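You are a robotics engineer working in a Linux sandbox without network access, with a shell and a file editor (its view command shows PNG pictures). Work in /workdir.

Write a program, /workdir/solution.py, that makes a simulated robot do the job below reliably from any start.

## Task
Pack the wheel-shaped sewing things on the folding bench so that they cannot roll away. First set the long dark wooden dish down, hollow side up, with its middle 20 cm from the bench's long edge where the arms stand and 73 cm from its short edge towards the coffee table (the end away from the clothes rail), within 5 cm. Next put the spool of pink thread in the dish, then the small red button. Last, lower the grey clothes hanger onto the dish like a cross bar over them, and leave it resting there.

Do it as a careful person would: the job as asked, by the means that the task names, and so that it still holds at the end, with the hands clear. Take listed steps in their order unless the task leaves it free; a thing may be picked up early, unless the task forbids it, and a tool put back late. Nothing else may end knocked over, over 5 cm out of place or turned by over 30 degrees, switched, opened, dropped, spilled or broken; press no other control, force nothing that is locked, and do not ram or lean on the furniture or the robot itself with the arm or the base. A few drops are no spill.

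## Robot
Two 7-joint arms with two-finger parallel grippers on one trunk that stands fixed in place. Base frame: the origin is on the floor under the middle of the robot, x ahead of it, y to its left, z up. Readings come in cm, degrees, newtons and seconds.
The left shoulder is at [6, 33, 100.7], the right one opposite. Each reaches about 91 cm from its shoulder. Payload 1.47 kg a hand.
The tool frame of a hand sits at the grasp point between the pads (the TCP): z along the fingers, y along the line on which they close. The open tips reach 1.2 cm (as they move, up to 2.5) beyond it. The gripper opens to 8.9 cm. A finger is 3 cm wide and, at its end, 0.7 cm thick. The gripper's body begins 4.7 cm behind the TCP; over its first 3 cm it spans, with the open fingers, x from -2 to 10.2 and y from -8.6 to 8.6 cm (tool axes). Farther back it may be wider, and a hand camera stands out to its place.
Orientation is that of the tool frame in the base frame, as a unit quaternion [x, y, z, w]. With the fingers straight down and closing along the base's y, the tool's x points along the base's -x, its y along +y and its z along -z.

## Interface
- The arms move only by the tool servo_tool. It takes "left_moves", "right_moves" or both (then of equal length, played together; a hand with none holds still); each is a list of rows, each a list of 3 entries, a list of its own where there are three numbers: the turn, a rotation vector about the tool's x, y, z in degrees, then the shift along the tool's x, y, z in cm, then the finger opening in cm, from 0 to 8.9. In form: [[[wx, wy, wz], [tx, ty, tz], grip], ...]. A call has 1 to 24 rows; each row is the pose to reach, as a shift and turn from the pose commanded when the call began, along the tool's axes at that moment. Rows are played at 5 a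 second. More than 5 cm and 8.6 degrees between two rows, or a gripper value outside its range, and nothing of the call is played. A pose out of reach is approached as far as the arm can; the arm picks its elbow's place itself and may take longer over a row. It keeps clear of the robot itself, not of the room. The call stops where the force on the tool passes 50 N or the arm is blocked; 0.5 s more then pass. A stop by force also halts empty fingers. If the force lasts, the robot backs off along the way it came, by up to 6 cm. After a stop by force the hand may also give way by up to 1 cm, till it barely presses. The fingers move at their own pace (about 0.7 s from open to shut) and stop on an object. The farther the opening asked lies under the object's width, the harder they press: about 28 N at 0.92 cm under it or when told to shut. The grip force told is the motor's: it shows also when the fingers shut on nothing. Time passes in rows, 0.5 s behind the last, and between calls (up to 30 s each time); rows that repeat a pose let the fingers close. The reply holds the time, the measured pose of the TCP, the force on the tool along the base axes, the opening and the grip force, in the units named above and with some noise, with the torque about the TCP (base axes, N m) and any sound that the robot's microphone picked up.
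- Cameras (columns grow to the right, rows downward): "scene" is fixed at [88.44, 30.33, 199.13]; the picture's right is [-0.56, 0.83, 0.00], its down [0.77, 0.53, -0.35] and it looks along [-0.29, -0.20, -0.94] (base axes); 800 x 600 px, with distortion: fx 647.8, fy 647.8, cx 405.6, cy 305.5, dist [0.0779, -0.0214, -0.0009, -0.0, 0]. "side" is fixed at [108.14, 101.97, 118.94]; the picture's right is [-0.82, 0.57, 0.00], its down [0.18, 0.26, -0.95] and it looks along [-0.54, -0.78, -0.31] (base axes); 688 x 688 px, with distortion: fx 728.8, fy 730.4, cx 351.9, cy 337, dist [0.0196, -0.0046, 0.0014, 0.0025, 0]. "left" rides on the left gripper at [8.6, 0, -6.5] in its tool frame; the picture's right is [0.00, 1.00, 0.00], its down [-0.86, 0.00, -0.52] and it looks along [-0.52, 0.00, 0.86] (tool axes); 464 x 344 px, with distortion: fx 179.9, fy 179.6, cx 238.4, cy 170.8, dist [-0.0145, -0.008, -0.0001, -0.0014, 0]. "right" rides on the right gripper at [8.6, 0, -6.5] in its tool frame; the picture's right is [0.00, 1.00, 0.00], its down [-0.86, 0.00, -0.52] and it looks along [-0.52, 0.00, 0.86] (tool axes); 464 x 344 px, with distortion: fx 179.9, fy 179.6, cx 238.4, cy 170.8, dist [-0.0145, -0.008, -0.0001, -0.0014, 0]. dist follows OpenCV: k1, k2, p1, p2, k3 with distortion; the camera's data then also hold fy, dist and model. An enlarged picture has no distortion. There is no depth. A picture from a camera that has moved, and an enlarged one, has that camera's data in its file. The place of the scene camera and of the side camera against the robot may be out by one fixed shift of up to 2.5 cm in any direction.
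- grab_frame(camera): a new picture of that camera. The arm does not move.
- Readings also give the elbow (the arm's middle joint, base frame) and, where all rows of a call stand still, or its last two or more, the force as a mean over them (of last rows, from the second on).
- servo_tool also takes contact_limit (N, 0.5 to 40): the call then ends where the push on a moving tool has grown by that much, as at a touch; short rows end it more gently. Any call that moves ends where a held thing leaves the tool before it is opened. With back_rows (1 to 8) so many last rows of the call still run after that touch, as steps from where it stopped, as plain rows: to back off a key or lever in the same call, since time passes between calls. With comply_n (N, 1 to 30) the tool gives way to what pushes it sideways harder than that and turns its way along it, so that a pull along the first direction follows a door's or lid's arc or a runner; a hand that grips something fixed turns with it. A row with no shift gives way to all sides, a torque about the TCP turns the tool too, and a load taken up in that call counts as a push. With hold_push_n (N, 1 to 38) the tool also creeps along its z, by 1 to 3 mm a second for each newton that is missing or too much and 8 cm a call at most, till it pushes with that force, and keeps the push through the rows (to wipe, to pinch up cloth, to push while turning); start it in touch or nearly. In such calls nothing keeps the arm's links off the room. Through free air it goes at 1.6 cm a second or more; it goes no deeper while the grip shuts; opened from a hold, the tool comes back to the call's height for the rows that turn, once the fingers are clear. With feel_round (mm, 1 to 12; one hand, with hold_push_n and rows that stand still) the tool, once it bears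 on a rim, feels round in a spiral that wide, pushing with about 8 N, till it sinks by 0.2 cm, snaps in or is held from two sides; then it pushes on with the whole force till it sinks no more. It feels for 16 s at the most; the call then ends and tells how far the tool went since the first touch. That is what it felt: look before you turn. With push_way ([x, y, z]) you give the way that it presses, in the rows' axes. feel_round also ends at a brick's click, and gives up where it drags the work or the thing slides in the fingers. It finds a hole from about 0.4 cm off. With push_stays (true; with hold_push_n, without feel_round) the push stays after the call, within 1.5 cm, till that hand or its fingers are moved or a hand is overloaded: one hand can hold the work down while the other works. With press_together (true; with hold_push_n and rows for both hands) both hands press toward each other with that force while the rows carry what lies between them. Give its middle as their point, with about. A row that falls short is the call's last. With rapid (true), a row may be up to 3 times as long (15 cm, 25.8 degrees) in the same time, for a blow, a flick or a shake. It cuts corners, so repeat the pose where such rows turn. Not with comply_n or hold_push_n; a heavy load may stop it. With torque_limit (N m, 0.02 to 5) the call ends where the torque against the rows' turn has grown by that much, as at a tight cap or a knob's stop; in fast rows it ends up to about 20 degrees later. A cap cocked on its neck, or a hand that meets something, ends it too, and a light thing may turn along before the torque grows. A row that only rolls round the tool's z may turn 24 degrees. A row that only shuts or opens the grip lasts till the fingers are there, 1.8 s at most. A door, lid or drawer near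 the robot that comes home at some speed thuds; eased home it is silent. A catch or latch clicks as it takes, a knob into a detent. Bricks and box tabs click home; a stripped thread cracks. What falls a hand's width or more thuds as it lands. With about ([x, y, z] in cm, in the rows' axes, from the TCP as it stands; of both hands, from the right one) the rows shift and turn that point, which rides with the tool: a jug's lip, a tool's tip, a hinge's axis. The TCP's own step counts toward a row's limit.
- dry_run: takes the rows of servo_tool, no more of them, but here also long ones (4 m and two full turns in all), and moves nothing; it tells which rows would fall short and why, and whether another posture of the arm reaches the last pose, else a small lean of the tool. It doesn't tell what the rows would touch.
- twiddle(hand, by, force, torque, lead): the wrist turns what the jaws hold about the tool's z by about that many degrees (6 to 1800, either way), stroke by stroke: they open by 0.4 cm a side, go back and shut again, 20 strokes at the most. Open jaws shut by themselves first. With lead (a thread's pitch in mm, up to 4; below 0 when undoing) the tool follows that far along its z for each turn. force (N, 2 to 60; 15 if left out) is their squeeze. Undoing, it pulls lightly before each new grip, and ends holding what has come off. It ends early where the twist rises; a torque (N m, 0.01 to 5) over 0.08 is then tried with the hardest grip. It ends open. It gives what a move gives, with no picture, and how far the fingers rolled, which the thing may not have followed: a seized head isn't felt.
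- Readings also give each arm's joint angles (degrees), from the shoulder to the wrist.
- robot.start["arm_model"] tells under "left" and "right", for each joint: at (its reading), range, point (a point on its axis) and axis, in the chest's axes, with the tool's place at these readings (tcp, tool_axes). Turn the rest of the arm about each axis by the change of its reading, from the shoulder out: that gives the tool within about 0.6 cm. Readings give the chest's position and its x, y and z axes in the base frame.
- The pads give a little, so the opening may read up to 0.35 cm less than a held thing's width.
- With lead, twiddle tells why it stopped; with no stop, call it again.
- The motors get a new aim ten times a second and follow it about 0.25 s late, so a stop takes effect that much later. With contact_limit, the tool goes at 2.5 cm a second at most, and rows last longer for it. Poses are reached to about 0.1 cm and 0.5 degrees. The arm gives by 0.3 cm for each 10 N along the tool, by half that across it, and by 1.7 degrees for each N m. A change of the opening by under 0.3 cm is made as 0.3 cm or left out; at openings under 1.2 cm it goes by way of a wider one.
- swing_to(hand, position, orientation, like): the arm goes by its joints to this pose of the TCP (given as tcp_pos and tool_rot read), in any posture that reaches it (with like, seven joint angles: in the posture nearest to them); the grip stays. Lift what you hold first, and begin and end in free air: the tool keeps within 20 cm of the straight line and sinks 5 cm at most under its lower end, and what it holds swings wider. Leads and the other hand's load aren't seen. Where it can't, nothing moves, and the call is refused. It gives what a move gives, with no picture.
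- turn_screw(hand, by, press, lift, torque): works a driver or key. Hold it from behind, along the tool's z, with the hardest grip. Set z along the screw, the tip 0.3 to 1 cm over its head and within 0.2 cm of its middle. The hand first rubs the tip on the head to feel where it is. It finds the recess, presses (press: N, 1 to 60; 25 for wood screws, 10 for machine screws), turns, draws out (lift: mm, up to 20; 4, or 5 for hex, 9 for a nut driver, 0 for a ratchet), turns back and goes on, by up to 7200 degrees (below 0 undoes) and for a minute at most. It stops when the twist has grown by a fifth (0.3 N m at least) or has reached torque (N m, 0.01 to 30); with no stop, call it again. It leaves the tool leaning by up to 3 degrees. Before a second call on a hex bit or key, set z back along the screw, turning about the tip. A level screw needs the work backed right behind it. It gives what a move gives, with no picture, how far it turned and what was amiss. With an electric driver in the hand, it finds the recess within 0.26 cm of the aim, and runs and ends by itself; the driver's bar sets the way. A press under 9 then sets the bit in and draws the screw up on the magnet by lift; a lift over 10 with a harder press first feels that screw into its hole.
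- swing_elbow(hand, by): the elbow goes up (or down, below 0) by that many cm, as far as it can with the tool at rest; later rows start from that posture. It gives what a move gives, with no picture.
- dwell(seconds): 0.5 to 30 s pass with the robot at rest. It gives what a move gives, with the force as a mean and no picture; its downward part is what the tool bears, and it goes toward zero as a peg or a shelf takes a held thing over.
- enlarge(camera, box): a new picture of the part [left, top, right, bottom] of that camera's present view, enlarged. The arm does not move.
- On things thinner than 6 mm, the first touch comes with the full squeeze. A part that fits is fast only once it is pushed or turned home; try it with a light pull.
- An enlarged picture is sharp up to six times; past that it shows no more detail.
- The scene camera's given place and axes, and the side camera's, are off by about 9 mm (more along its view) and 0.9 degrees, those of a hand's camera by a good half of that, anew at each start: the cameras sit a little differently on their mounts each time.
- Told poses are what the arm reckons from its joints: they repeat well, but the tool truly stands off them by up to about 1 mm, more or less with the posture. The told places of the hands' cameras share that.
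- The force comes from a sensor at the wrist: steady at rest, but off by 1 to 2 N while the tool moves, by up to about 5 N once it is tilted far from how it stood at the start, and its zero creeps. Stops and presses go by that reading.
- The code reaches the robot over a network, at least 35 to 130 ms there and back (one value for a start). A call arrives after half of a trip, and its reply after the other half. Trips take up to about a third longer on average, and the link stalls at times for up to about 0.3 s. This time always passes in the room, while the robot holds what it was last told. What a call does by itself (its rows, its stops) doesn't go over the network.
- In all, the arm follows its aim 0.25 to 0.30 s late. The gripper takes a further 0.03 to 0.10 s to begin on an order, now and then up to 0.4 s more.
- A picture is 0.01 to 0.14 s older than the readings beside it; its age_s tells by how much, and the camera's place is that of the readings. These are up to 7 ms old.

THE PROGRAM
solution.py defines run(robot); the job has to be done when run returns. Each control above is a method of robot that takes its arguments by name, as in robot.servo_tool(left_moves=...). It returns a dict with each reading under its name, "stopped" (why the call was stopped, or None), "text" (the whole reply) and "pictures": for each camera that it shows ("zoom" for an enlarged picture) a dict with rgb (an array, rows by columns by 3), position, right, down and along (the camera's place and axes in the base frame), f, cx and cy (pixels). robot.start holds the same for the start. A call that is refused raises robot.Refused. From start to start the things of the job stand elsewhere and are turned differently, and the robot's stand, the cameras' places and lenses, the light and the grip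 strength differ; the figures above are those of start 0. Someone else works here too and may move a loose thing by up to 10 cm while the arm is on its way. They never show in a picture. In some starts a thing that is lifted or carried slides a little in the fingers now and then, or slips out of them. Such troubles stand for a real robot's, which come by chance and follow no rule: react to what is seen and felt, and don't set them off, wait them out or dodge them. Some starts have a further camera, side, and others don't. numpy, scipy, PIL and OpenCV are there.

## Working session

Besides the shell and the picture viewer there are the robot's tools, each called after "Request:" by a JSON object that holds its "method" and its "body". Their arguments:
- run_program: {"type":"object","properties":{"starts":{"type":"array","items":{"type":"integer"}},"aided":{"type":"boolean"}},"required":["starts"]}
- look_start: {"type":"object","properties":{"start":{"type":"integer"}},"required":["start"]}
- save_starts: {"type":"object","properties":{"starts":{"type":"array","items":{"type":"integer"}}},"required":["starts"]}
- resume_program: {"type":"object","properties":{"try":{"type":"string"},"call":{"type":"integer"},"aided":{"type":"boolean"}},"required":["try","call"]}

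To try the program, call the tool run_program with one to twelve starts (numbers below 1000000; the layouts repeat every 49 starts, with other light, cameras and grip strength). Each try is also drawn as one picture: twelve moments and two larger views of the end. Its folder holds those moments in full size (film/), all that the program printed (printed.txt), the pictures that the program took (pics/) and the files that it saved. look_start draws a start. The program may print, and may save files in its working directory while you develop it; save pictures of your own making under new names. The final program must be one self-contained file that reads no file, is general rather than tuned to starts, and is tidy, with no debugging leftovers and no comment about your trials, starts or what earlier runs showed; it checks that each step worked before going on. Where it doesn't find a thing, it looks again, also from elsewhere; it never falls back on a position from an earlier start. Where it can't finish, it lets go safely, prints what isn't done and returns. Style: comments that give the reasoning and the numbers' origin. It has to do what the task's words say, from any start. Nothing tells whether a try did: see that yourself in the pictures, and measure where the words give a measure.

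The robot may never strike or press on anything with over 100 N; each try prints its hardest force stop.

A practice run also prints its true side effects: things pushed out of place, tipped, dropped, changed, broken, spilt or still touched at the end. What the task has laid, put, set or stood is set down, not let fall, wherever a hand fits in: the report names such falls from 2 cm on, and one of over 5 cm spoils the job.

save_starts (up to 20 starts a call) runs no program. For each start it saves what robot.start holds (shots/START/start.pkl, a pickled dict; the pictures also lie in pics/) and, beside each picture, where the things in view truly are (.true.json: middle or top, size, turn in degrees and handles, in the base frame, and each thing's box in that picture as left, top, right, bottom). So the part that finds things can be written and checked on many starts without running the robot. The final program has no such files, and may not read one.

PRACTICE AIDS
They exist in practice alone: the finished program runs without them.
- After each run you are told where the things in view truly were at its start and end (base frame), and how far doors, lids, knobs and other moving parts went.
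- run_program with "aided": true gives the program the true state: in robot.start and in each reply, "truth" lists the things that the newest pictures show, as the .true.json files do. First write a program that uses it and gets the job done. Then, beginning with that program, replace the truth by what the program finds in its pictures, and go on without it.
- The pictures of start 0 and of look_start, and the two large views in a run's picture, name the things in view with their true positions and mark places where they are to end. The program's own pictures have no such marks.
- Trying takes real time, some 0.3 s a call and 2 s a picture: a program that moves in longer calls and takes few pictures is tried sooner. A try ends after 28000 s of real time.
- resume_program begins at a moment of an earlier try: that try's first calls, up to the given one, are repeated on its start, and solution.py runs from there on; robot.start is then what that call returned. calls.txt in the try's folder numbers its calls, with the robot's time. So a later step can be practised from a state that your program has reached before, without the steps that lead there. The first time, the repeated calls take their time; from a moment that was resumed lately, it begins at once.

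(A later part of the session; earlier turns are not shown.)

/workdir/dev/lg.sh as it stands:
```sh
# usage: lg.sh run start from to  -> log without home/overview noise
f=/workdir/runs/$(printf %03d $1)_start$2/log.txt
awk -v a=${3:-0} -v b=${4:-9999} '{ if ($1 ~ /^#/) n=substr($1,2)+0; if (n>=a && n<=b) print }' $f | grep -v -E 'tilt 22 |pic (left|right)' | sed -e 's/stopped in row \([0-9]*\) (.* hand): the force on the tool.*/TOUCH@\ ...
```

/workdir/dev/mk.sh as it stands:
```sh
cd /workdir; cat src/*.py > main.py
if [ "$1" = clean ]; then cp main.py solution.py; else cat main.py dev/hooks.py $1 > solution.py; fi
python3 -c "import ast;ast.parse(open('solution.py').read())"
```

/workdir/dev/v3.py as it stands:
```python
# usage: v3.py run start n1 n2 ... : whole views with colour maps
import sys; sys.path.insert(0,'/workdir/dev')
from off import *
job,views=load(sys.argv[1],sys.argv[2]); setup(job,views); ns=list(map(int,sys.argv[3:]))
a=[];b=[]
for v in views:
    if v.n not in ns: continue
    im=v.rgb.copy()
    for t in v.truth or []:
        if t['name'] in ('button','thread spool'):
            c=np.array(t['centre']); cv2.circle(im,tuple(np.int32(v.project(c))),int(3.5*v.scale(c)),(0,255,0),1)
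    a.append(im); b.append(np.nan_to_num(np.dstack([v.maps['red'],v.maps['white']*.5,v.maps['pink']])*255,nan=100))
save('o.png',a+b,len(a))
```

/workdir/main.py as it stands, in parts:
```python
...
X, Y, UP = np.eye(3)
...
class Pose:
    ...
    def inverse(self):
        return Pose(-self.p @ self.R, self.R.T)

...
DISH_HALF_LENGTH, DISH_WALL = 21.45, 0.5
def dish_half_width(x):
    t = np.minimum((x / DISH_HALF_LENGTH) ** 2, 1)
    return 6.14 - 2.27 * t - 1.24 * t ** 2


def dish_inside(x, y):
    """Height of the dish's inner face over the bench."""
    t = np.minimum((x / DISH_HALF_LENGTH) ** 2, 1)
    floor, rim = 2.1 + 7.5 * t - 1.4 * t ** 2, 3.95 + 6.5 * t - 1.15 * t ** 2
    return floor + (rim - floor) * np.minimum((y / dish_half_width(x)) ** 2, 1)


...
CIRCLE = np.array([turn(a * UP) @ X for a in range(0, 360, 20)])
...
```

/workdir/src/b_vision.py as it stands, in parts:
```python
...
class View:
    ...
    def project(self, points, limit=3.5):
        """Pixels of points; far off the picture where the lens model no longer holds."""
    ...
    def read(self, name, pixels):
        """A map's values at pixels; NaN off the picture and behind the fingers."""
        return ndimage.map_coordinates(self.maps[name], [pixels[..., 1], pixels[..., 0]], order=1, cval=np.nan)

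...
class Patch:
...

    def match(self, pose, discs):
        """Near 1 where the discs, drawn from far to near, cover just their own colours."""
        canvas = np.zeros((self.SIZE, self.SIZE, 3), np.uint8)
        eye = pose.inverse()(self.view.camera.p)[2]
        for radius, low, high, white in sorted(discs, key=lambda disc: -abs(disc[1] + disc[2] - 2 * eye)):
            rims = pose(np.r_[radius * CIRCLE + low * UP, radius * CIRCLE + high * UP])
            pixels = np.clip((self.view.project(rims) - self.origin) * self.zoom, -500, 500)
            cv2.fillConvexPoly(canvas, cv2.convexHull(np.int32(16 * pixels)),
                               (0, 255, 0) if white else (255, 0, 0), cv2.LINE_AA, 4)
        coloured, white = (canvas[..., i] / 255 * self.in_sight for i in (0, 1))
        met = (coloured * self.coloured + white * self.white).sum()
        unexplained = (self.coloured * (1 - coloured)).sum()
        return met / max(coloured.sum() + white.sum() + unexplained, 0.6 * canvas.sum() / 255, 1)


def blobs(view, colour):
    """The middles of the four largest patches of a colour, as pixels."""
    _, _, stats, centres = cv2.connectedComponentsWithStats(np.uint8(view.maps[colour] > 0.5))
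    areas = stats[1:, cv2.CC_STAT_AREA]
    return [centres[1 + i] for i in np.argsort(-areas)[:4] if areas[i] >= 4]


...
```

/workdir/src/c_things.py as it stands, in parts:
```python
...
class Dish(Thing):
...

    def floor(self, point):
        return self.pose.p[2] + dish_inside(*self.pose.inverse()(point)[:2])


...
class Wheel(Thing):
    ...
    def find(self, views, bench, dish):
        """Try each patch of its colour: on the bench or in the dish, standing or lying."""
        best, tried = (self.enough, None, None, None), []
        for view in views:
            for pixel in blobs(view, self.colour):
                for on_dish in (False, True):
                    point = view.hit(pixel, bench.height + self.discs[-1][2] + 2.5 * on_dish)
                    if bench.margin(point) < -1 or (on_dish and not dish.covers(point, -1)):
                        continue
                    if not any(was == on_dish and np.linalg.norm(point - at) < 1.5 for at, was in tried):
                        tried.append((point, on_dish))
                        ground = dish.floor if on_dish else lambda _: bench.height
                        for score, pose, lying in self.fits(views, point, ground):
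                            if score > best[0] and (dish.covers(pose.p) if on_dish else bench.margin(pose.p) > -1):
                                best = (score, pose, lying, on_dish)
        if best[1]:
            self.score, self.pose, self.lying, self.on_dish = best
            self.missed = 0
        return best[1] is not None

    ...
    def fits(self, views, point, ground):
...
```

```bash
cd /workdir && sh dev/lg.sh 15 35 105 209
```

```text
    snap 102 met 0.93 shift [0.53, 0.83]
    snap 108 met 0.96 shift [0.21, 0.03]
FOUND (3.4s)
  dish [67.48, 2.47, 76.14] yaw 90.8 | err [0.08, -0.13] z 80.6 yaw -89.0 tilt 0
  spool [67.8, 2.75, 80.39] yaw 0.0 ON sc 1.64 | err [0.1, 0.15] z 80.2 yaw -55.0 tilt 13
  button [67.82, -0.09, 78.55] yaw 0.0 ON sc 1.13 | err [0.12, -0.09] z 78.5 yaw 117.0 tilt 8
  hanger [54.41, -44.86, 76.49] yaw 90.0 tilt 0.0 raised False | err [0.21, 0.14] z 76.4 yaw -90.0 tilt 90
PLAN (0.1s) hanger right cost 12 from [65.16, -44.86, 78.56] yaw 90 tilt 0 to [67.6, -5.75, 83.44] yaw 1 tilt 0 on True
   #110 t214.9 swing right [65.11, -44.86, 96.13] yaw 90 tilt 0 F[-0.1, 0.0, 0.1] w8.88 q[-11, 26, 0, 83, 0, 71, -101] 
   #111 t217.3 servo right [65.15, -44.86, 84.53] yaw 90 tilt 0 F[0.0, 0.3, 0.1] w2.6 q[-11, 33, 0, 92, 0, 55, -101] 
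    snap 108 met 1.00 shift [0.1, 0.28]
  CHECK hanger [54.31, -44.84, 76.49] yaw 89.7 tilt 0.0 raised False | err [0.11, 0.16] z 76.4 yaw -90.0 tilt 90
   #113 t218.9 servo right [65.07, -44.89, 84.59] yaw 90 tilt 0 F[0.0, 0.3, 0.0] w2.6 q[-12, 32, 0, 92, 0, 55, -102] 
   #114 t224.0 servo right [65.06, -44.9, 78.56] yaw 90 tilt 0 F[0.2, 0.1, 0.9] w2.6 q[-12, 38, 0, 94, 0, 48, -101] TOUCH@23
   #115 t225.4 servo right [65.06, -44.9, 78.56] yaw 90 tilt 0 F[0.1, 0.0, 0.7] w2.6 q[-12, 38, 0, 94, 0, 48, -101] 
   #116 t226.8 servo right [65.05, -44.89, 78.56] yaw 90 tilt 0 F[-0.1, 0.4, 0.5] w0.71 q[-12, 38, 0, 94, 0, 48, -101] 
   #117 t230.3 servo right [65.05, -44.87, 89.11] yaw 90 tilt 0 F[0.2, -0.3, -0.4] w0.71 q[-12, 29, 1, 90, 0, 61, -101] held [-0.06, -10.65, 2.21] tilt 90 
   #118 t235.7 servo right [67.59, -7.09, 88.22] yaw 4 tilt 0 F[0.3, -0.2, 0.0] w0.71 q[26, 45, -5, 65, 4, 70, 17] held [-0.05, -10.53, 2.28] tilt 90 
   #119 t236.7 servo right [67.58, -5.69, 88.49] yaw 1 tilt 0 F[0.1, 0.0, 0.0] w0.71 q[27, 46, -5, 63, 4, 70, 21] held [-0.02, -10.58, 2.23] tilt 90 
    snap 102 met 0.90 shift [0.49, 0.06]
    snap 108 met 0.94 shift [0.35, 0.77]
  AIM shift [-0.11, 0.48, 0.0] grip change [0.43, 0.77]
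   #122 t238.4 servo right [67.61, -4.98, 88.65] yaw 1 tilt 1 F[0.3, 0.2, -0.1] w0.71 q[28, 48, -5, 60, 4, 73, 22] held [-0.04, -10.5, 2.25] tilt 91 
   #123 t243.8 servo right [67.61, -5.03, 83.89] yaw 1 tilt 0 F[-0.1, 0.0, -0.1] w0.71 q[27, 50, -5, 65, 4, 65, 21] held [-0.07, -10.55, 2.23] tilt 91 
   #124 t245.5 servo right [67.62, -4.97, 83.25] yaw 1 tilt 1 F[-0.2, 0.1, 0.8] w0.71 q[28, 50, -5, 64, 3, 66, 22] held [-0.05, -10.51, 1.86] tilt 89 TOUCH@5
   #125 t246.7 servo right [67.62, -4.97, 83.24] yaw 1 tilt 1 F[0.1, 0.1, 0.5] w2.08 q[28, 50, -5, 64, 3, 66, 22] 
   #126 t248.9 servo right [67.68, -5.02, 89.29] yaw 1 tilt 1 F[-0.1, 0.0, 0.3] w2.08 q[28, 48, -5, 59, 3, 74, 22] 
   #127 t250.7 servo right [65.84, -5.87, 96.12] yaw 1 tilt 1 F[0.2, 0.0, 0.2] w2.08 q[28, 41, -5, 59, 2, 80, 22] 
   #128 t252.3 servo right [65.85, -5.87, 96.09] yaw 1 tilt 1 F[0.3, 0.2, 0.2] w8.88 q[28, 41, -5, 59, 2, 80, 22] 
    snap 102 met 0.90 shift [0.05, 0.81]
    snap 108 met 0.22 shift [0.55, 0.82]
    snap 108 met 0.98 shift [3.24, 1.39]
    snap 108 met 0.98 shift [0.27, 1.4]
FOUND (3.0s)
  dish [67.48, 2.45, 76.14] yaw 90.8 | err [0.08, -0.15] z 80.6 yaw -89.0 tilt 0
  spool [68.8, 12.39, 81.29] yaw 65.4 ON LYING sc 1.83 | err [1.1, 9.79] z 80.2 yaw -55.0 tilt 13
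  button [68.26, 0.32, 76.34] yaw 0.0 sc 0.87 | err [0.56, 0.32] z 78.5 yaw 117.0 tilt 8
  hanger [67.54, 5.57, 81.26] yaw 0.7 tilt 1.2 raised True ON | err [0.14, 0.07] z 81.2 yaw -179.0 tilt 89
PLAN (0.5s) hanger right cost 12 from [67.67, -5.22, 83.12] yaw 1 tilt 1 to [65.12, -44.95, 78.42] yaw 90 tilt 0 on False
   #135 t267.0 swing right [66.76, -5.64, 96.17] yaw 1 tilt 1 F[0.0, 0.1, -0.2] w8.88 q[24, 42, 1, 57, 0, 80, 23] 
   #136 t269.0 servo right [67.66, -5.21, 89.03] yaw 1 tilt 1 F[0.1, -0.2, 0.3] w2.56 q[23, 46, 1, 63, 0, 70, 23] 
    snap 108 met 0.99 shift [0.23, 0.75]
  CHECK hanger [67.36, 5.51, 81.19] yaw 0.6 tilt 1.7 raised True ON | err [-0.04, 0.01] z 81.2 yaw -179.0 tilt 89
   #139 t270.7 servo right [67.49, -5.26, 89.01] yaw 1 tilt 2 F[0.0, 0.0, 0.4] w2.56 q[23, 46, 1, 64, 1, 70, 23] 
   #140 t276.1 servo right [67.43, -5.34, 82.42] yaw 0 tilt 2 F[0.2, 0.1, 0.4] w2.56 q[23, 49, 1, 68, 1, 62, 23] TOUCH@24
   #141 t277.6 servo right [67.44, -5.34, 82.42] yaw 0 tilt 2 F[0.2, 0.0, 0.1] w2.56 q[23, 49, 1, 68, 1, 62, 23] 
      ~~ clothes hanger [67.4, 5.5, 81.2] yaw -179.0 tilt 89 -> [67.5, 5.2, 81.2] yaw -180.0 tilt 89
   #142 t279.0 servo right [67.43, -5.33, 82.44] yaw 0 tilt 1 F[0.2, -0.1, 0.2] w0.67 q[23, 50, 1, 67, 1, 63, 23] 
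   #143 t281.4 servo right [67.37, -5.39, 87.47] yaw 0 tilt 1 F[0.1, -0.1, -0.2] w0.67 q[23, 47, 1, 64, 1, 69, 23] held [0.11, -10.56, 1.52] tilt 90 
   #144 t286.9 servo right [65.32, -43.85, 89.11] yaw 87 tilt 0 F[0.0, 0.1, -0.5] w0.67 q[-18, 30, 9, 90, -5, 61, -94] held [0.11, -10.65, 1.45] tilt 91 
   #145 t287.9 servo right [65.16, -45.03, 88.35] yaw 89 tilt 0 F[0.1, 0.2, -0.2] w0.67 q[-19, 30, 9, 90, -6, 60, -97] held [0.11, -10.67, 1.49] tilt 91 
   #146 t289.3 servo right [65.17, -45.02, 88.38] yaw 90 tilt 0 F[0.0, 0.3, -0.3] w0.67 q[-19, 30, 9, 90, -6, 60, -98] held [0.09, -10.68, 1.52] tilt 91 
   #147 t294.7 servo right [65.18, -44.98, 83.62] yaw 90 tilt 0 F[0.0, 0.0, -0.1] w0.67 q[-18, 34, 9, 93, -7, 54, -97] held [0.06, -10.68, 1.52] tilt 91 
   #148 t300.1 servo right [65.21, -45.06, 78.76] yaw 90 tilt 0 F[-0.2, 0.0, -0.2] w0.67 q[-18, 38, 8, 94, -7, 48, -97] held [0.13, -10.62, 1.6] tilt 92 
   #149 t301.4 servo right [65.15, -44.96, 78.58] yaw 89 tilt 1 F[0.1, 0.2, 0.3] w0.67 q[-18, 38, 8, 95, -8, 47, -96] held [0.06, -10.57, 1.54] tilt 92 TOUCH@4
      ~~ clothes hanger [54.6, -44.8, 76.9] yaw -91.0 tilt 92 -> [54.6, -44.8, 76.4] yaw -91.0 tilt 90
   #150 t302.7 servo right [65.16, -44.96, 78.62] yaw 89 tilt 1 F[0.5, 0.0, 1.2] w2.08 q[-18, 38, 8, 95, -8, 47, -96] 
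   #151 t304.9 servo right [65.15, -44.93, 84.58] yaw 89 tilt 1 F[0.0, 0.0, 0.3] w2.08 q[-19, 32, 9, 93, -6, 54, -97] 
   #152 t306.9 servo right [65.2, -44.95, 96.13] yaw 89 tilt 1 F[-0.2, 0.0, -0.1] w2.08 q[-19, 26, 10, 83, -5, 70, -98] 
   #153 t308.5 servo right [65.2, -44.93, 96.12] yaw 89 tilt 1 F[-0.1, 0.0, 0.3] w8.88 q[-19, 27, 10, 83, -5, 70, -97] 
    snap 102 met 0.93 shift [0.72, 0.83]
    snap 108 met 0.96 shift [0.15, 0.72]
FOUND (3.6s)
  dish [67.45, 2.54, 76.14] yaw 90.8 | err [0.05, -0.06] z 80.6 yaw -89.0 tilt 0
  spool [67.77, 2.74, 80.39] yaw 0.0 ON sc 1.65 | err [0.07, 0.14] z 80.2 yaw -55.0 tilt 14
  button [67.83, -0.05, 78.55] yaw 0.0 ON sc 1.06 | err [0.13, -0.05] z 78.5 yaw 117.0 tilt 8
  hanger [54.78, -44.59, 76.49] yaw 89.3 tilt 0.0 raised False | err [0.18, 0.21] z 76.4 yaw -91.0 tilt 90
PLAN (0.1s) hanger right cost 12 from [65.53, -44.73, 78.56] yaw 89 tilt 0 to [67.57, -5.76, 83.46] yaw 1 tilt 0 on True
   #160 t322.9 swing right [65.48, -44.75, 96.15] yaw 89 tilt 0 F[0.0, 0.1, 0.6] w8.88 q[-11, 27, 0, 81, 0, 72, -101] 
   #161 t325.3 servo right [65.51, -44.73, 84.53] yaw 89 tilt 0 F[-0.1, 0.4, 0.1] w2.56 q[-11, 33, 0, 92, 0, 55, -100] 
    snap 108 met 1.00 shift [0.09, 0.28]
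  CHECK hanger [54.69, -44.59, 76.49] yaw 89.0 tilt 0.0 raised False | err [0.09, 0.21] z 76.4 yaw -91.0 tilt 90
   #163 t326.9 servo right [65.52, -44.74, 84.57] yaw 89 tilt 0 F[-0.1, 0.3, 0.3] w2.56 q[-11, 33, 0, 91, 0, 56, -100] 
   #164 t332.0 servo right [65.48, -44.83, 78.56] yaw 89 tilt 0 F[0.3, 0.0, 0.6] w2.56 q[-11, 38, 0, 93, 0, 48, -100] TOUCH@23
   #165 t333.4 servo right [65.48, -44.82, 78.56] yaw 89 tilt 0 F[0.1, 0.1, 0.4] w2.56 q[-11, 38, 0, 93, 0, 48, -100] 
   #166 t334.6 servo right [65.49, -44.82, 78.57] yaw 89 tilt 0 F[0.2, 0.1, 0.6] w0.71 q[-11, 38, 0, 93, 0, 48, -100] 
   #167 t338.1 servo right [65.41, -44.84, 89.15] yaw 89 tilt 0 F[-0.1, 0.1, -0.1] w0.71 q[-12, 30, 0, 89, 0, 61, -100] held [-0.06, -10.61, 2.23] tilt 90 
   #168 t343.5 servo right [67.44, -7.14, 88.33] yaw 4 tilt 0 F[0.1, -0.3, -0.3] w0.71 q[26, 44, -5, 66, 4, 69, 17] held [-0.02, -10.56, 2.27] tilt 90 
   #169 t344.5 servo right [67.43, -5.74, 88.5] yaw 0 tilt 0 F[0.0, 0.2, -0.3] w0.71 q[27, 47, -5, 62, 4, 72, 22] held [-0.03, -10.55, 2.28] tilt 90 
    snap 102 met 0.88 shift [0.4, 0.16]
    snap 108 met 0.94 shift [0.4, 0.81]
  AIM shift [-0.06, 0.39, 0.0] grip change [0.47, 0.81]
   #172 t346.2 servo right [67.66, -5.07, 88.83] yaw 1 tilt 1 F[0.1, 0.0, 0.0] w0.71 q[28, 48, -5, 60, 4, 73, 22] held [0.04, -10.59, 2.32] tilt 91 
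   #173 t351.6 servo right [67.6, -5.13, 84.04] yaw 1 tilt 1 F[0.0, -0.2, 0.3] w0.71 q[28, 50, -5, 64, 3, 66, 22] held [-0.03, -10.58, 2.25] tilt 91 
   #174 t353.4 servo right [67.61, -5.07, 83.27] yaw 1 tilt 1 F[0.1, 0.4, 0.6] w0.71 q[28, 50, -5, 65, 4, 66, 22] held [-0.01, -10.59, 1.99] tilt 89 TOUCH@6
   #175 t354.6 servo right [67.61, -5.07, 83.27] yaw 1 tilt 1 F[-0.1, 0.1, 0.2] w2.08 q[28, 50, -5, 65, 4, 66, 22] 
   #176 t356.9 servo right [67.49, -5.1, 89.28] yaw 1 tilt 1 F[-0.1, -0.3, 0.0] w2.08 q[27, 47, -5, 60, 3, 73, 22] 
   #177 t358.7 servo right [65.73, -5.94, 96.18] yaw 1 tilt 1 F[0.2, 0.1, -0.1] w2.08 q[27, 41, -5, 60, 3, 80, 22] 
   #178 t360.3 servo right [65.73, -5.94, 96.17] yaw 1 tilt 1 F[0.3, -0.2, 0.0] w8.88 q[27, 41, -5, 60, 3, 80, 22] 
    snap 102 met 0.91 shift [0.72, 0.85]
    snap 108 met 0.23 shift [0.27, 0.78]
    snap 108 met 0.98 shift [3.11, 1.39]
    snap 108 met 0.98 shift [0.3, 1.38]
FOUND (3.6s)
  dish [67.46, 2.52, 76.14] yaw 90.9 | err [0.06, -0.08] z 80.6 yaw -89.0 tilt 0
  spool [69.09, 10.83, 80.88] yaw 25.7 ON LYING sc 1.54 | err [1.39, 8.23] z 80.2 yaw -55.0 tilt 14
  button [67.73, 0.06, 78.54] yaw 0.0 ON sc 0.87 | err [0.03, 0.06] z 78.5 yaw 117.0 tilt 8
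  hanger [67.53, 5.52, 81.26] yaw 0.9 tilt 1.1 raised True ON | err [0.13, 0.02] z 81.2 yaw -179.0 tilt 89
PLAN (0.1s) hanger right cost 10 from [67.68, -5.26, 83.13] yaw 1 tilt 1 to [67.55, -3.48, 83.01] yaw 1 tilt 0 on True
   #185 t374.2 swing right [66.76, -5.55, 96.02] yaw 1 tilt 1 F[-0.2, -0.4, -0.4] w8.84 q[24, 42, 1, 57, 0, 80, 24] 
   #186 t377.0 servo right [67.7, -5.34, 89.25] yaw 1 tilt 1 F[0.1, 0.1, 0.6] w2.56 q[23, 46, 1, 62, 0, 71, 23] 
    snap 108 met 0.99 shift [0.25, 0.75]
  CHECK hanger [67.34, 5.45, 81.18] yaw 0.8 tilt 1.6 raised True ON | err [-0.06, -0.05] z 81.2 yaw -179.0 tilt 89
   #189 t378.6 servo right [67.5, -5.4, 89.01] yaw 1 tilt 2 F[0.3, -0.3, 0.4] w2.56 q[23, 46, 1, 63, 0, 70, 23] 
   #190 t384.1 servo right [67.44, -5.31, 82.43] yaw 0 tilt 2 F[0.0, -0.2, 0.7] w2.56 q[23, 49, 2, 68, 1, 62, 23] TOUCH@24
   #191 t385.6 servo right [67.44, -5.3, 82.42] yaw 0 tilt 2 F[0.0, -0.1, 0.2] w2.56 q[23, 49, 2, 68, 1, 62, 23] 
   #192 t387.0 servo right [67.45, -5.29, 82.43] yaw 1 tilt 2 F[0.1, -0.1, 0.5] w0.67 q[23, 50, 2, 67, 1, 63, 23] 
   #193 t389.5 servo right [67.38, -5.36, 87.39] yaw 0 tilt 2 F[-0.3, -0.2, -0.4] w0.67 q[23, 47, 2, 64, 1, 69, 23] held [0.12, -10.52, 1.48] tilt 90 
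   #194 t390.9 servo right [67.52, -3.42, 87.56] yaw 0 tilt 0 F[0.1, 0.3, 0.1] w0.67 q[25, 50, 1, 59, -1, 71, 25] held [0.16, -10.51, 1.6] tilt 91 
    snap 102 met 0.91 shift [0.47, 0.16]
    snap 108 met 0.95 shift [0.18, 0.48]
  AIM shift [-0.08, 0.46, 0.0] grip change [0.18, 0.48]
   #197 t392.6 servo right [67.4, -2.86, 87.54] yaw 1 tilt 1 F[0.3, -0.4, -0.1] w0.67 q[25, 51, 2, 56, 0, 73, 25] held [0.11, -10.54, 1.57] tilt 91 
   #198 t398.0 servo right [67.39, -2.76, 82.88] yaw 1 tilt 1 F[-0.2, -0.4, 0.5] w0.67 q[25, 53, 1, 61, 0, 67, 25] held [0.13, -10.55, 1.06] tilt 88 
   #199 t400.1 servo right [67.4, -2.82, 81.87] yaw 1 tilt 1 F[-0.3, -0.2, 0.8] w0.67 q[25, 54, 1, 61, 0, 66, 25] held [0.12, -10.52, 0.55] tilt 85 TOUCH@7
   #200 t401.3 servo right [67.4, -2.82, 81.88] yaw 1 tilt 1 F[0.0, 0.0, 0.3] w2.08 q[25, 54, 1, 61, 0, 66, 25] 
   #201 t403.5 servo right [67.44, -2.82, 87.9] yaw 1 tilt 1 F[0.1, 0.2, 0.1] w2.08 q[25, 51, 1, 56, 0, 73, 25] 
   #202 t405.4 servo right [65.65, -3.75, 96.16] yaw 1 tilt 1 F[0.1, -0.1, 0.4] w2.08 q[25, 44, 2, 55, 0, 82, 25] 
   #203 t407.0 servo right [65.69, -3.72, 96.12] yaw 1 tilt 1 F[0.3, -0.1, 0.6] w8.84 q[25, 44, 2, 54, 0, 83, 25] 
    snap 102 met 0.92 shift [0.51, 0.91]
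    snap 108 met 0.20 shift [0.33, 1.02]
    snap 108 met 0.99 shift [3.16, 4.91]
    snap 108 met 0.99 shift [0.27, 4.89]
FOUND (3.4s)
  dish [67.47, 2.49, 76.14] yaw 90.9 | err [0.07, -0.11] z 80.6 yaw -89.0 tilt 0
  spool [67.8, 2.78, 80.4] yaw 0.0 ON sc 1.65 | err [0.1, 0.18] z 80.2 yaw -55.0 tilt 16
  button [67.86, 0.6, 78.5] yaw 0.0 ON sc 0.84 | err [0.16, 0.5] z 78.5 yaw 117.0 tilt 8
  hanger [67.47, 7.77, 81.47] yaw 1.0 tilt 4.8 raised True ON | err [0.07, 0.07] z 81.4 yaw -179.0 tilt 85
Done: the dish is at its place with spool and button in it and the hanger across.
```

```bash
cd /workdir && cat dev/v2.py && grep -n "pic " runs/015_start35/log.txt | sed -n 20,45p && sh dev/lg.sh 15 35 50 105
```

```text
# usage: v2.py run start name n1 n2 ... : crops round a thing with colour maps
import sys; sys.path.insert(0,'/workdir/dev')
from off import *
job,views=load(sys.argv[1],sys.argv[2]); setup(job,views); ns=list(map(int,sys.argv[4:]))
a=[];b=[]
for v in views:
    if v.n not in ns: continue
    T=[t for t in v.truth if sys.argv[3] in t['name']]
    if not T: print(v.n,'no truth'); T=last
    last=T; t=T[0]; print(v.n,t)
    c=v.project(np.array(t['centre'])); s=v.scale(np.array(t['centre'])); k=40/s
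    M=np.array([[k,0,160-k*c[0]],[0,k,160-k*c[1]]],float)
    a.append(cv2.warpAffine(v.rgb,M,(320,320),flags=cv2.INTER_CUBIC))
    b.append(cv2.warpAffine(np.nan_to_num(np.dstack([v.maps['red'],v.maps['white'],v.maps['pink']])*255,nan=100),M,(320,320)))
save('o.png',a+b,len(a))
130:   #83 pic right
132:   #85 pic right
144:   #89 pic right
152:   #96 pic right
153:   #97 pic left
165:   #105 pic left
166:   #106 pic right
168:   #108 pic right
180:   #112 pic right
190:   #120 pic right
191:   #121 pic left
203:   #130 pic left
204:   #131 pic right
206:   #133 pic right
220:   #137 pic right
221:   #138 pic left
242:   #155 pic left
243:   #156 pic right
245:   #158 pic right
257:   #162 pic right
267:   #170 pic right
268:   #171 pic left
280:   #180 pic left
281:   #181 pic right
283:   #183 pic right
297:   #187 pic right
   #50 t99.6 servo left [62.61, 28.18, 80.21] yaw 92 tilt 61 F[0.3, -0.5, 3.7] w0.92 q[2, 41, 9, 137, 15, -60, 82] 
   #51 t102.3 servo left [62.61, 28.15, 83.42] yaw 92 tilt 72 F[-0.5, -0.2, -2.2] w0.88 q[2, 44, 9, 137, 12, -74, 84] held [-0.05, 3.05, 5.31] tilt 1 
   #52 t106.1 servo left [61.67, 2.75, 83.65] yaw 90 tilt 73 F[-0.2, -0.1, -2.2] w0.88 q[30, 56, 21, 108, 47, -72, 64] held [-0.06, 3.14, 5.35] tilt 0 
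   #53 t108.7 servo left [61.69, 2.71, 83.7] yaw 90 tilt 61 F[-0.6, -0.5, -2.4] w0.88 q[27, 49, 25, 108, 59, -59, 53] held [-0.11, 3.08, 5.28] tilt 12 
   #54 t111.7 servo left [61.76, 2.63, 80.37] yaw 90 tilt 62 F[-1.5, -0.8, 0.8] w0.88 q[28, 54, 23, 106, 54, -61, 57] held [-0.03, 3.35, 5.06] tilt 5 
      ~~ wooden dish [67.8, 2.6, 80.9] yaw -89.0 tilt 5 -> [67.4, 2.6, 80.6] yaw -89.0 tilt 0
   #55 t112.9 servo left [61.76, 2.65, 80.34] yaw 90 tilt 61 F[-0.4, -0.3, 0.6] w2.65 q[28, 54, 23, 106, 55, -61, 57] 
   #56 t115.0 servo left [57.35, 2.68, 82.76] yaw 90 tilt 61 F[-0.3, -0.4, 0.3] w2.65 q[28, 48, 26, 116, 58, -65, 59] 
   #57 t117.2 servo left [57.4, 2.68, 96.09] yaw 90 tilt 61 F[-0.4, 0.0, 0.3] w2.65 q[26, 29, 31, 114, 76, -56, 40] 
   #58 t118.6 servo left [57.41, 2.67, 96.14] yaw 90 tilt 61 F[-0.5, -0.2, 0.6] w8.88 q[26, 29, 30, 114, 76, -56, 40] 
    snap 102 met 0.92 shift [0.53, 0.79]
    snap 108 met 0.96 shift [0.2, 0.04]
FOUND (1.6s)
  dish [67.47, 2.47, 76.14] yaw 90.8 | err [0.17, -0.13] z 80.6 yaw -89.0 tilt 0
  spool [57.74, -8.33, 78.29] yaw 0.0 sc 1.92 | err [0.14, 0.17] z 78.1 yaw -59.0 tilt 0
  button [54.17, -6.96, 76.34] yaw 0.0 sc 1.57 | err [0.17, 0.24] z 76.2 yaw 75.0 tilt 0
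  hanger [54.38, -44.84, 76.49] yaw 90.0 tilt 0.0 raised False | err [0.18, 0.16] z 76.4 yaw -90.0 tilt 90
PLAN (0.4s) spool left cost 14 from [57.33, -8.22, 79.59] yaw -15 tilt 10 to [67.06, 2.57, 81.74] yaw -14 tilt 10 on True
   #65 t129.4 swing left [57.28, -8.27, 96.09] yaw -15 tilt 10 F[-0.6, -0.4, -0.4] w8.88 q[40, 31, 1, 78, -5, 62, 27] 
   #66 t131.8 servo left [57.4, -8.12, 85.62] yaw -15 tilt 10 F[-0.1, -0.1, 0.1] w4.6 q[39, 36, 1, 87, -6, 48, 28] 
  CHECK spool [57.64, -8.51, 78.29] yaw 0.0 sc 0.66 | err [0.04, -0.01] z 78.1 yaw -59.0 tilt 0
   #68 t133.5 servo left [57.16, -8.48, 85.63] yaw -15 tilt 10 F[0.0, -0.1, 0.1] w4.6 q[40, 36, 0, 87, -6, 48, 29] 
   #69 t138.3 servo left [57.3, -8.4, 79.52] yaw -15 tilt 10 F[0.0, -0.3, 0.4] w4.6 q[40, 42, 0, 89, -7, 41, 30] 
   #70 t139.8 servo left [57.31, -8.41, 79.55] yaw -15 tilt 10 F[-0.4, -0.3, 0.4] w2.73 q[40, 42, 0, 89, -7, 41, 30] 
   #71 t141.7 servo left [57.3, -8.39, 81.57] yaw -15 tilt 10 F[-0.3, -0.2, -0.5] w2.73 q[40, 40, 0, 88, -7, 43, 29] held [0.08, 0.03, 1.4] tilt 0 
   #72 t145.3 servo left [67.2, 2.59, 84.7] yaw -15 tilt 10 F[-0.3, -0.3, -0.4] w2.73 q[27, 42, 0, 80, -3, 48, 14] held [0.06, 0.01, 1.43] tilt 0 
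    snap 102 met 0.96 shift [0.15, 0.03]
  AIM shift [0.08, -0.13, 0.0] grip change [0.0, 0.0]
   #75 t147.1 servo left [67.15, 2.43, 84.67] yaw -14 tilt 10 F[-0.1, -0.5, -0.5] w2.73 q[27, 42, 0, 80, -3, 48, 15] held [0.03, 0.06, 1.4] tilt 0 
   #76 t151.2 servo left [67.19, 2.46, 81.75] yaw -14 tilt 10 F[-0.3, -0.4, 0.1] w2.73 q[27, 44, 0, 81, -4, 45, 15] held [0.06, -0.02, 1.48] tilt 0 TOUCH@18
      ~~ thread spool [67.5, 2.4, 80.3] yaw -58.0 tilt 0 -> [67.4, 2.5, 80.3] yaw -57.0 tilt 4
   #77 t152.6 servo left [67.19, 2.46, 81.75] yaw -14 tilt 10 F[-0.3, -0.3, -0.2] w4.6 q[27, 44, 0, 81, -4, 45, 15] 
   #78 t154.9 servo left [67.19, 2.39, 87.73] yaw -14 tilt 10 F[-0.2, -0.4, -0.5] w4.6 q[27, 40, 0, 78, -3, 52, 15] 
   #79 t156.7 servo left [67.2, 2.38, 96.18] yaw -14 tilt 10 F[-0.3, -0.3, -0.4] w4.6 q[27, 37, 1, 69, -3, 64, 14] 
   #80 t158.2 servo left [67.21, 2.4, 96.17] yaw -14 tilt 10 F[-0.1, -0.5, -0.5] w8.88 q[27, 37, 1, 69, -3, 64, 14] 
    snap 102 met 0.93 shift [0.73, 0.76]
    snap 108 met 0.96 shift [0.2, 0.03]
FOUND (3.3s)
  dish [67.45, 2.52, 76.14] yaw 90.8 | err [0.15, -0.08] z 80.6 yaw -89.0 tilt 0
  spool [67.66, 2.74, 80.39] yaw 0.0 ON sc 1.94 | err [0.26, 0.24] z 80.3 yaw -57.0 tilt 4
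  button [54.12, -6.99, 76.34] yaw 0.0 sc 1.58 | err [0.12, 0.21] z 76.2 yaw 75.0 tilt 0
  hanger [54.37, -44.84, 76.49] yaw 90.0 tilt 0.0 raised False | err [0.17, 0.16] z 76.4 yaw -90.0 tilt 90
PLAN (0.1s) button right cost 12 from [54.12, -6.99, 78.59] yaw 45 tilt 0 to [67.52, -2.46, 81.14] yaw 91 tilt 0 on True
   #87 t170.7 swing right [54.15, -6.98, 96.14] yaw 45 tilt 0 F[0.1, 1.0, 0.1] w8.88 q[28, 15, 1, 99, -1, 66, -16] 
   #88 t173.9 servo right [54.03, -6.94, 84.6] yaw 45 tilt 0 F[0.1, -0.1, 0.3] w3.72 q[27, 22, 2, 108, -1, 49, -16] 
  CHECK button [54.02, -7.12, 76.34] yaw 0.0 sc 0.71 | err [0.02, 0.08] z 76.2 yaw 75.0 tilt 0
   #90 t175.4 servo right [54.08, -7.04, 84.62] yaw 45 tilt 0 F[0.1, 0.0, 0.2] w3.72 q[27, 22, 2, 108, -1, 49, -16] 
   #91 t180.6 servo right [54.07, -7.16, 78.49] yaw 45 tilt 0 F[0.0, 0.0, 1.1] w3.72 q[27, 29, 2, 110, -1, 41, -16] TOUCH@23
   #92 t182.0 servo right [54.08, -7.15, 78.49] yaw 45 tilt 0 F[0.1, 0.0, 0.5] w3.72 q[27, 29, 2, 110, -1, 41, -16] 
   #93 t183.2 servo right [54.09, -7.1, 78.58] yaw 45 tilt 0 F[0.1, 0.7, 2.4] w2.16 q[27, 29, 2, 110, -1, 41, -16] 
   #94 t185.1 servo right [54.03, -7.21, 81.05] yaw 45 tilt 0 F[0.0, 0.3, 0.2] w2.16 q[27, 26, 2, 110, -1, 44, -16] held [-0.08, 0.04, 2.35] tilt 0 
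   #95 t188.8 servo right [67.53, -2.33, 84.08] yaw 91 tilt 0 F[-0.2, -0.2, 0.4] w2.16 q[21, 52, 9, 60, -8, 68, -61] held [-0.19, 0.06, 2.38] tilt 1 
    snap 102 met 0.90 shift [0.59, 0.22]
  AIM shift [-0.19, 0.56, 0.0] grip change [0.0, 0.0]
   #98 t190.4 servo right [67.32, -1.88, 84.11] yaw 91 tilt 0 F[-0.1, 0.0, 0.0] w2.16 q[22, 53, 9, 58, -8, 69, -60] held [-0.12, -0.01, 2.41] tilt 0 
   #99 t194.2 servo right [67.4, -1.83, 81.48] yaw 91 tilt 0 F[0.2, 0.2, 0.1] w2.16 q[22, 55, 9, 60, -8, 66, -60] held [-0.16, -0.01, 2.38] tilt 0 TOUCH@16
      ~~ thread spool [67.5, 2.6, 80.3] yaw -56.0 tilt 5 -> [67.7, 2.7, 80.2] yaw -55.0 tilt 13
      ~~ button [67.4, -2.0, 79.1] yaw 120.0 tilt 0 -> [67.7, 0.0, 78.5] yaw 117.0 tilt 8
   #100 t195.4 servo right [67.41, -1.8, 81.6] yaw 91 tilt 0 F[0.2, 1.4, 2.3] w3.15 q[22, 55, 9, 60, -8, 66, -60] 
   #101 t197.6 servo right [67.4, -1.82, 87.47] yaw 91 tilt 0 F[0.0, 0.3, 0.1] w3.15 q[22, 52, 9, 55, -8, 73, -60] 
   #102 t199.6 servo right [64.77, -3.19, 96.07] yaw 91 tilt 0 F[-0.2, 0.1, 0.3] w3.15 q[21, 42, 10, 59, -7, 80, -60] 
   #103 t201.0 servo right [64.75, -3.18, 96.13] yaw 91 tilt 0 F[0.1, 0.2, 0.4] w8.88 q[21, 42, 10, 59, -7, 80, -60] 
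```

```bash
cd /workdir && python3 dev/v2.py 15 35 spool 130 131 133 105 106 108 >/dev/null && cp pics/o.png pics/o1.png && python3 dev/v3.py 15 35 130 131 133 && cat dev/off.py
```

```text
import sys,pickle,glob
sys.path.insert(0,'/workdir')
from main import *
import main
def load(run,s='*'):
    d=glob.glob(f'/workdir/runs/{int(run):03d}_start{s}')[0]
    start,log=pickle.load(open(d+'/views.pkl','rb'))
    views=[]
    for e in log:
        pic=dict(e['pic']); pic['rgb']=cv2.imdecode(e['jpg'],1)
        v=View(pic,Pose(e['p'],Rotation.from_quat(e['q']).as_matrix()),e['w']); v.side=e['side']; v.n=e['n']; v.truth=e['truth']; views.append(v)
    class R: pass
    r=R(); r.start=start
    job=Job(r)
    return job,views
def setup(job,views):
    for hand in job.hands:
        own=[v for v in views[:3] if v.side==hand.side]+[hand.first_view]
        hand.wood=wood_colour(own); hand.mount=camera_mount(own,hand.wood)
        for v in [v for v in views if v.side==hand.side]+[hand.first_view]: v.develop(hand.mount,hand.wood)
def save(name,imgs,cols=3):
    imgs=[np.nan_to_num(i*1.0,nan=100) for i in imgs]
    imgs=[np.dstack([i]*3) if i.ndim==2 else i for i in imgs]
    h=max(i.shape[0] for i in imgs); w=max(i.shape[1] for i in imgs)
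    rows=(len(imgs)+cols-1)//cols
    out=np.zeros((rows*h,cols*w,3),np.uint8)
    for k,i in enumerate(imgs): out[k//cols*h:k//cols*h+i.shape[0],k%cols*w:k%cols*w+i.shape[1]]=np.clip(i,0,255)
    cv2.imwrite('/workdir/pics/'+name,out[...,::-1])
def draw(v,pts,col=(0,255,0),img=None,k=1):
    img=cv2.resize(v.rgb,None,fx=k,fy=k,interpolation=cv2.INTER_CUBIC) if img is None else img
    for p in v.project(pts): cv2.circle(img,(int(round((p[0]+.5)*k-.5)),int(round((p[1]+.5)*k-.5))),1,col,-1)
    return img
def cmap(v): return np.dstack([v.maps['red']+v.maps['pink'],v.maps['white'],v.maps['pink']+v.maps['white']])*255
```

View /workdir/pics/o1.png

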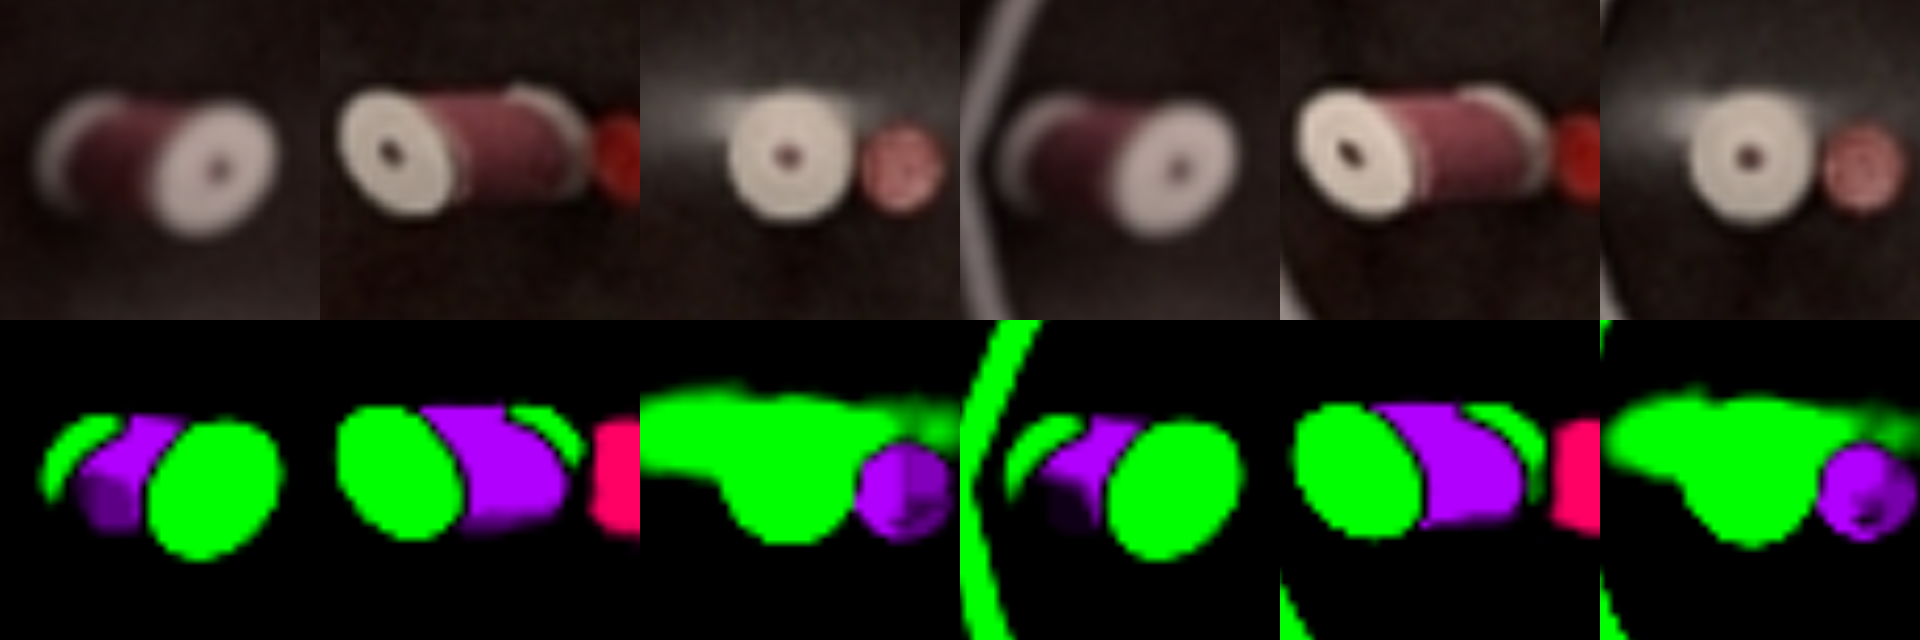

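View /workdir/pics/o.png

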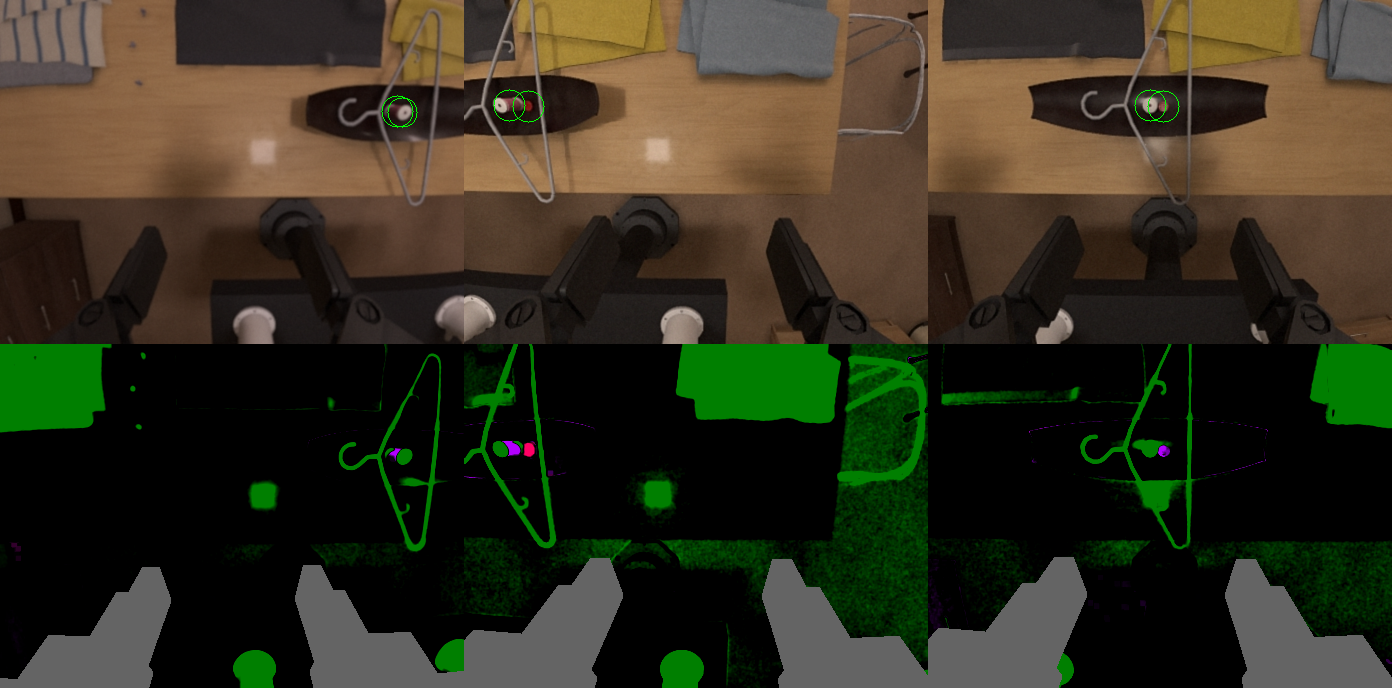

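```bash
cd /workdir && python3 - <<'E'
import re
p='src/b_vision.py'; s=open(p).read()
old=s[s.index('    def match(self, pose, discs):'):s.index('def blobs(view')]
new='''    def match(self, pose, discs):
        """Near 1 where the discs, drawn from far to near, cover just their own colours.

        What lies behind the fingers or off the square does not count against it, up to 40 % of the whole.
        """
        canvas, whole = np.zeros((self.SIZE, self.SIZE, 3), np.uint8), []
        eye = pose.inverse()(self.view.camera.p)[2]
        for radius, low, high, white in sorted(discs, key=lambda disc: -abs(disc[1] + disc[2] - 2 * eye)):
            rims = pose(np.r_[radius * CIRCLE + low * UP, radius * CIRCLE + high * UP])
            whole.append(np.clip((self.view.project(rims) - self.origin) * self.zoom, -500, 500))
            cv2.fillConvexPoly(canvas, cv2.convexHull(np.int32(16 * whole[-1])),
                               (0, 255, 0) if white else (255, 0, 0), cv2.LINE_AA, 4)
        area = cv2.contourArea(cv2.convexHull(np.float32(np.concatenate(whole))))
        coloured, white = (canvas[..., i] / 255 * self.in_sight for i in (0, 1))
        met = (coloured * self.coloured + white * self.white).sum()
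        unexplained = (self.coloured * (1 - coloured)).sum()
        return met / max(coloured.sum() + white.sum() + unexplained, 0.6 * area, 1)


'''
s=s.replace(old,new); open(p,'w').write(s)
p='src/c_things.py'; s=open(p).read()
s=s.replace('''    def floor(self, point):
''','''    def hides(self, point, view):
        """Whether a camera's line of sight to a point goes through the dish, 1 cm or more inside its rim."""
        x, y, z = self.pose.inverse()(np.linspace(point, view.camera.p, 200)).T
        inside = (abs(x) < DISH_HALF_LENGTH - 1) & (abs(y) < dish_half_width(x) - 1)
        return np.any(inside & (abs(z - dish_inside(x, y)) < 0.3))

    def floor(self, point):
''')
s=s.replace('''                        for score, pose, lying in self.fits(views, point, ground):
''','''                        seeing = [other for other in views if on_dish or not dish.hides(point, other)]
                        for score, pose, lying in self.fits(seeing, point, ground):
''')
open(p,'w').write(s)
E
sh dev/mk.sh; cat dev/f1.py
```

```text
# true and false scores of the wheels over stored overview sets
import sys; sys.path.insert(0,'/workdir/dev')
from off import *
import re,json
from multiprocessing import Pool
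def groups(d):
    cur=[]
    for l in open(d+'/log.txt'):
        m=re.match(r'\s+#(\d+) pic',l)
        if m: cur.append(int(m.group(1)))
        elif l.startswith('FOUND') or l.startswith('Stopped'):
            if cur: yield cur
            cur=[]
        elif re.match(r'\s+#\d+ t[\d.]+ servo',l) and 'w8.8' not in l and 'w8.9' not in l or l.startswith('Looking'): cur=[]
def one(d):
    run,s=re.search(r'(\d+)_start(\d+)',d).groups()
    job,views=load(run,s); setup(job,views); V={v.n:v for v in views}
    job.bench=Bench(views[:3],76.05); out=[]; T={}
    for k,g in enumerate(groups(d)):
        vs=[V[n] for n in g]
        for v in vs: T.update({t['name']:t for t in v.truth or []})
        if k%2 and len(g)==3 and T['thread spool']['tilt']<45: continue
        if not job.dish.find(vs,job.bench,job.dish): out.append((d,g[0],'dish lost')); continue
        for w,name in ((job.spool,'thread spool'),(job.button,'button')):
            c=np.array(T[name]['centre']); ball=c+(3.2 if w is job.spool else 1.8)*np.r_[CIRCLE,CIRCLE[:,[0,2,1]],CIRCLE[:,[2,0,1]]]
            use=job.views_for(w,vs) if job.spool.pose else vs
            def sc(vv):
                w.enough=0.01
                if not w.find(vv,job.bench,job.dish): return 0,0,None
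                return round(float(w.score),2),round(float(max(Patch(v,w.pose.p,w.colour).match(w.pose,w.discs) for v in vv)),2),np.round(w.pose.p,1).tolist()
            f=sc([v.without([ball]) for v in use]); t=sc(use)
            err=t[2] and round(float(np.linalg.norm(np.array(t[2])-c)),1)
            out.append((run,s,g[0],len(g),w.name,t[:2],err,f))
    return out
if __name__=='__main__':
    ds=sorted(sum([glob.glob(f'/workdir/runs/{int(r):03d}_*') for r in sys.argv[1:]],[]))
    R=[r for o in Pool(2).map(one,ds,1) for r in o]
    print([r for r in R if len(r)==3]); R=[r for r in R if len(r)>3]
    for n in ('spool','button'):
        S=[r for r in R if r[4]==n]; print(n,len(S))
        print(' weakest true / wrong'); [print('  ',r) for r in sorted(S,key=lambda r:r[5][1] if r[6] is not None and r[6]<1.5 else -1)[:22]]
        print(' strongest false'); [print('  ',r) for r in sorted(S,key=lambda r:-r[7][1])[:8]]
```

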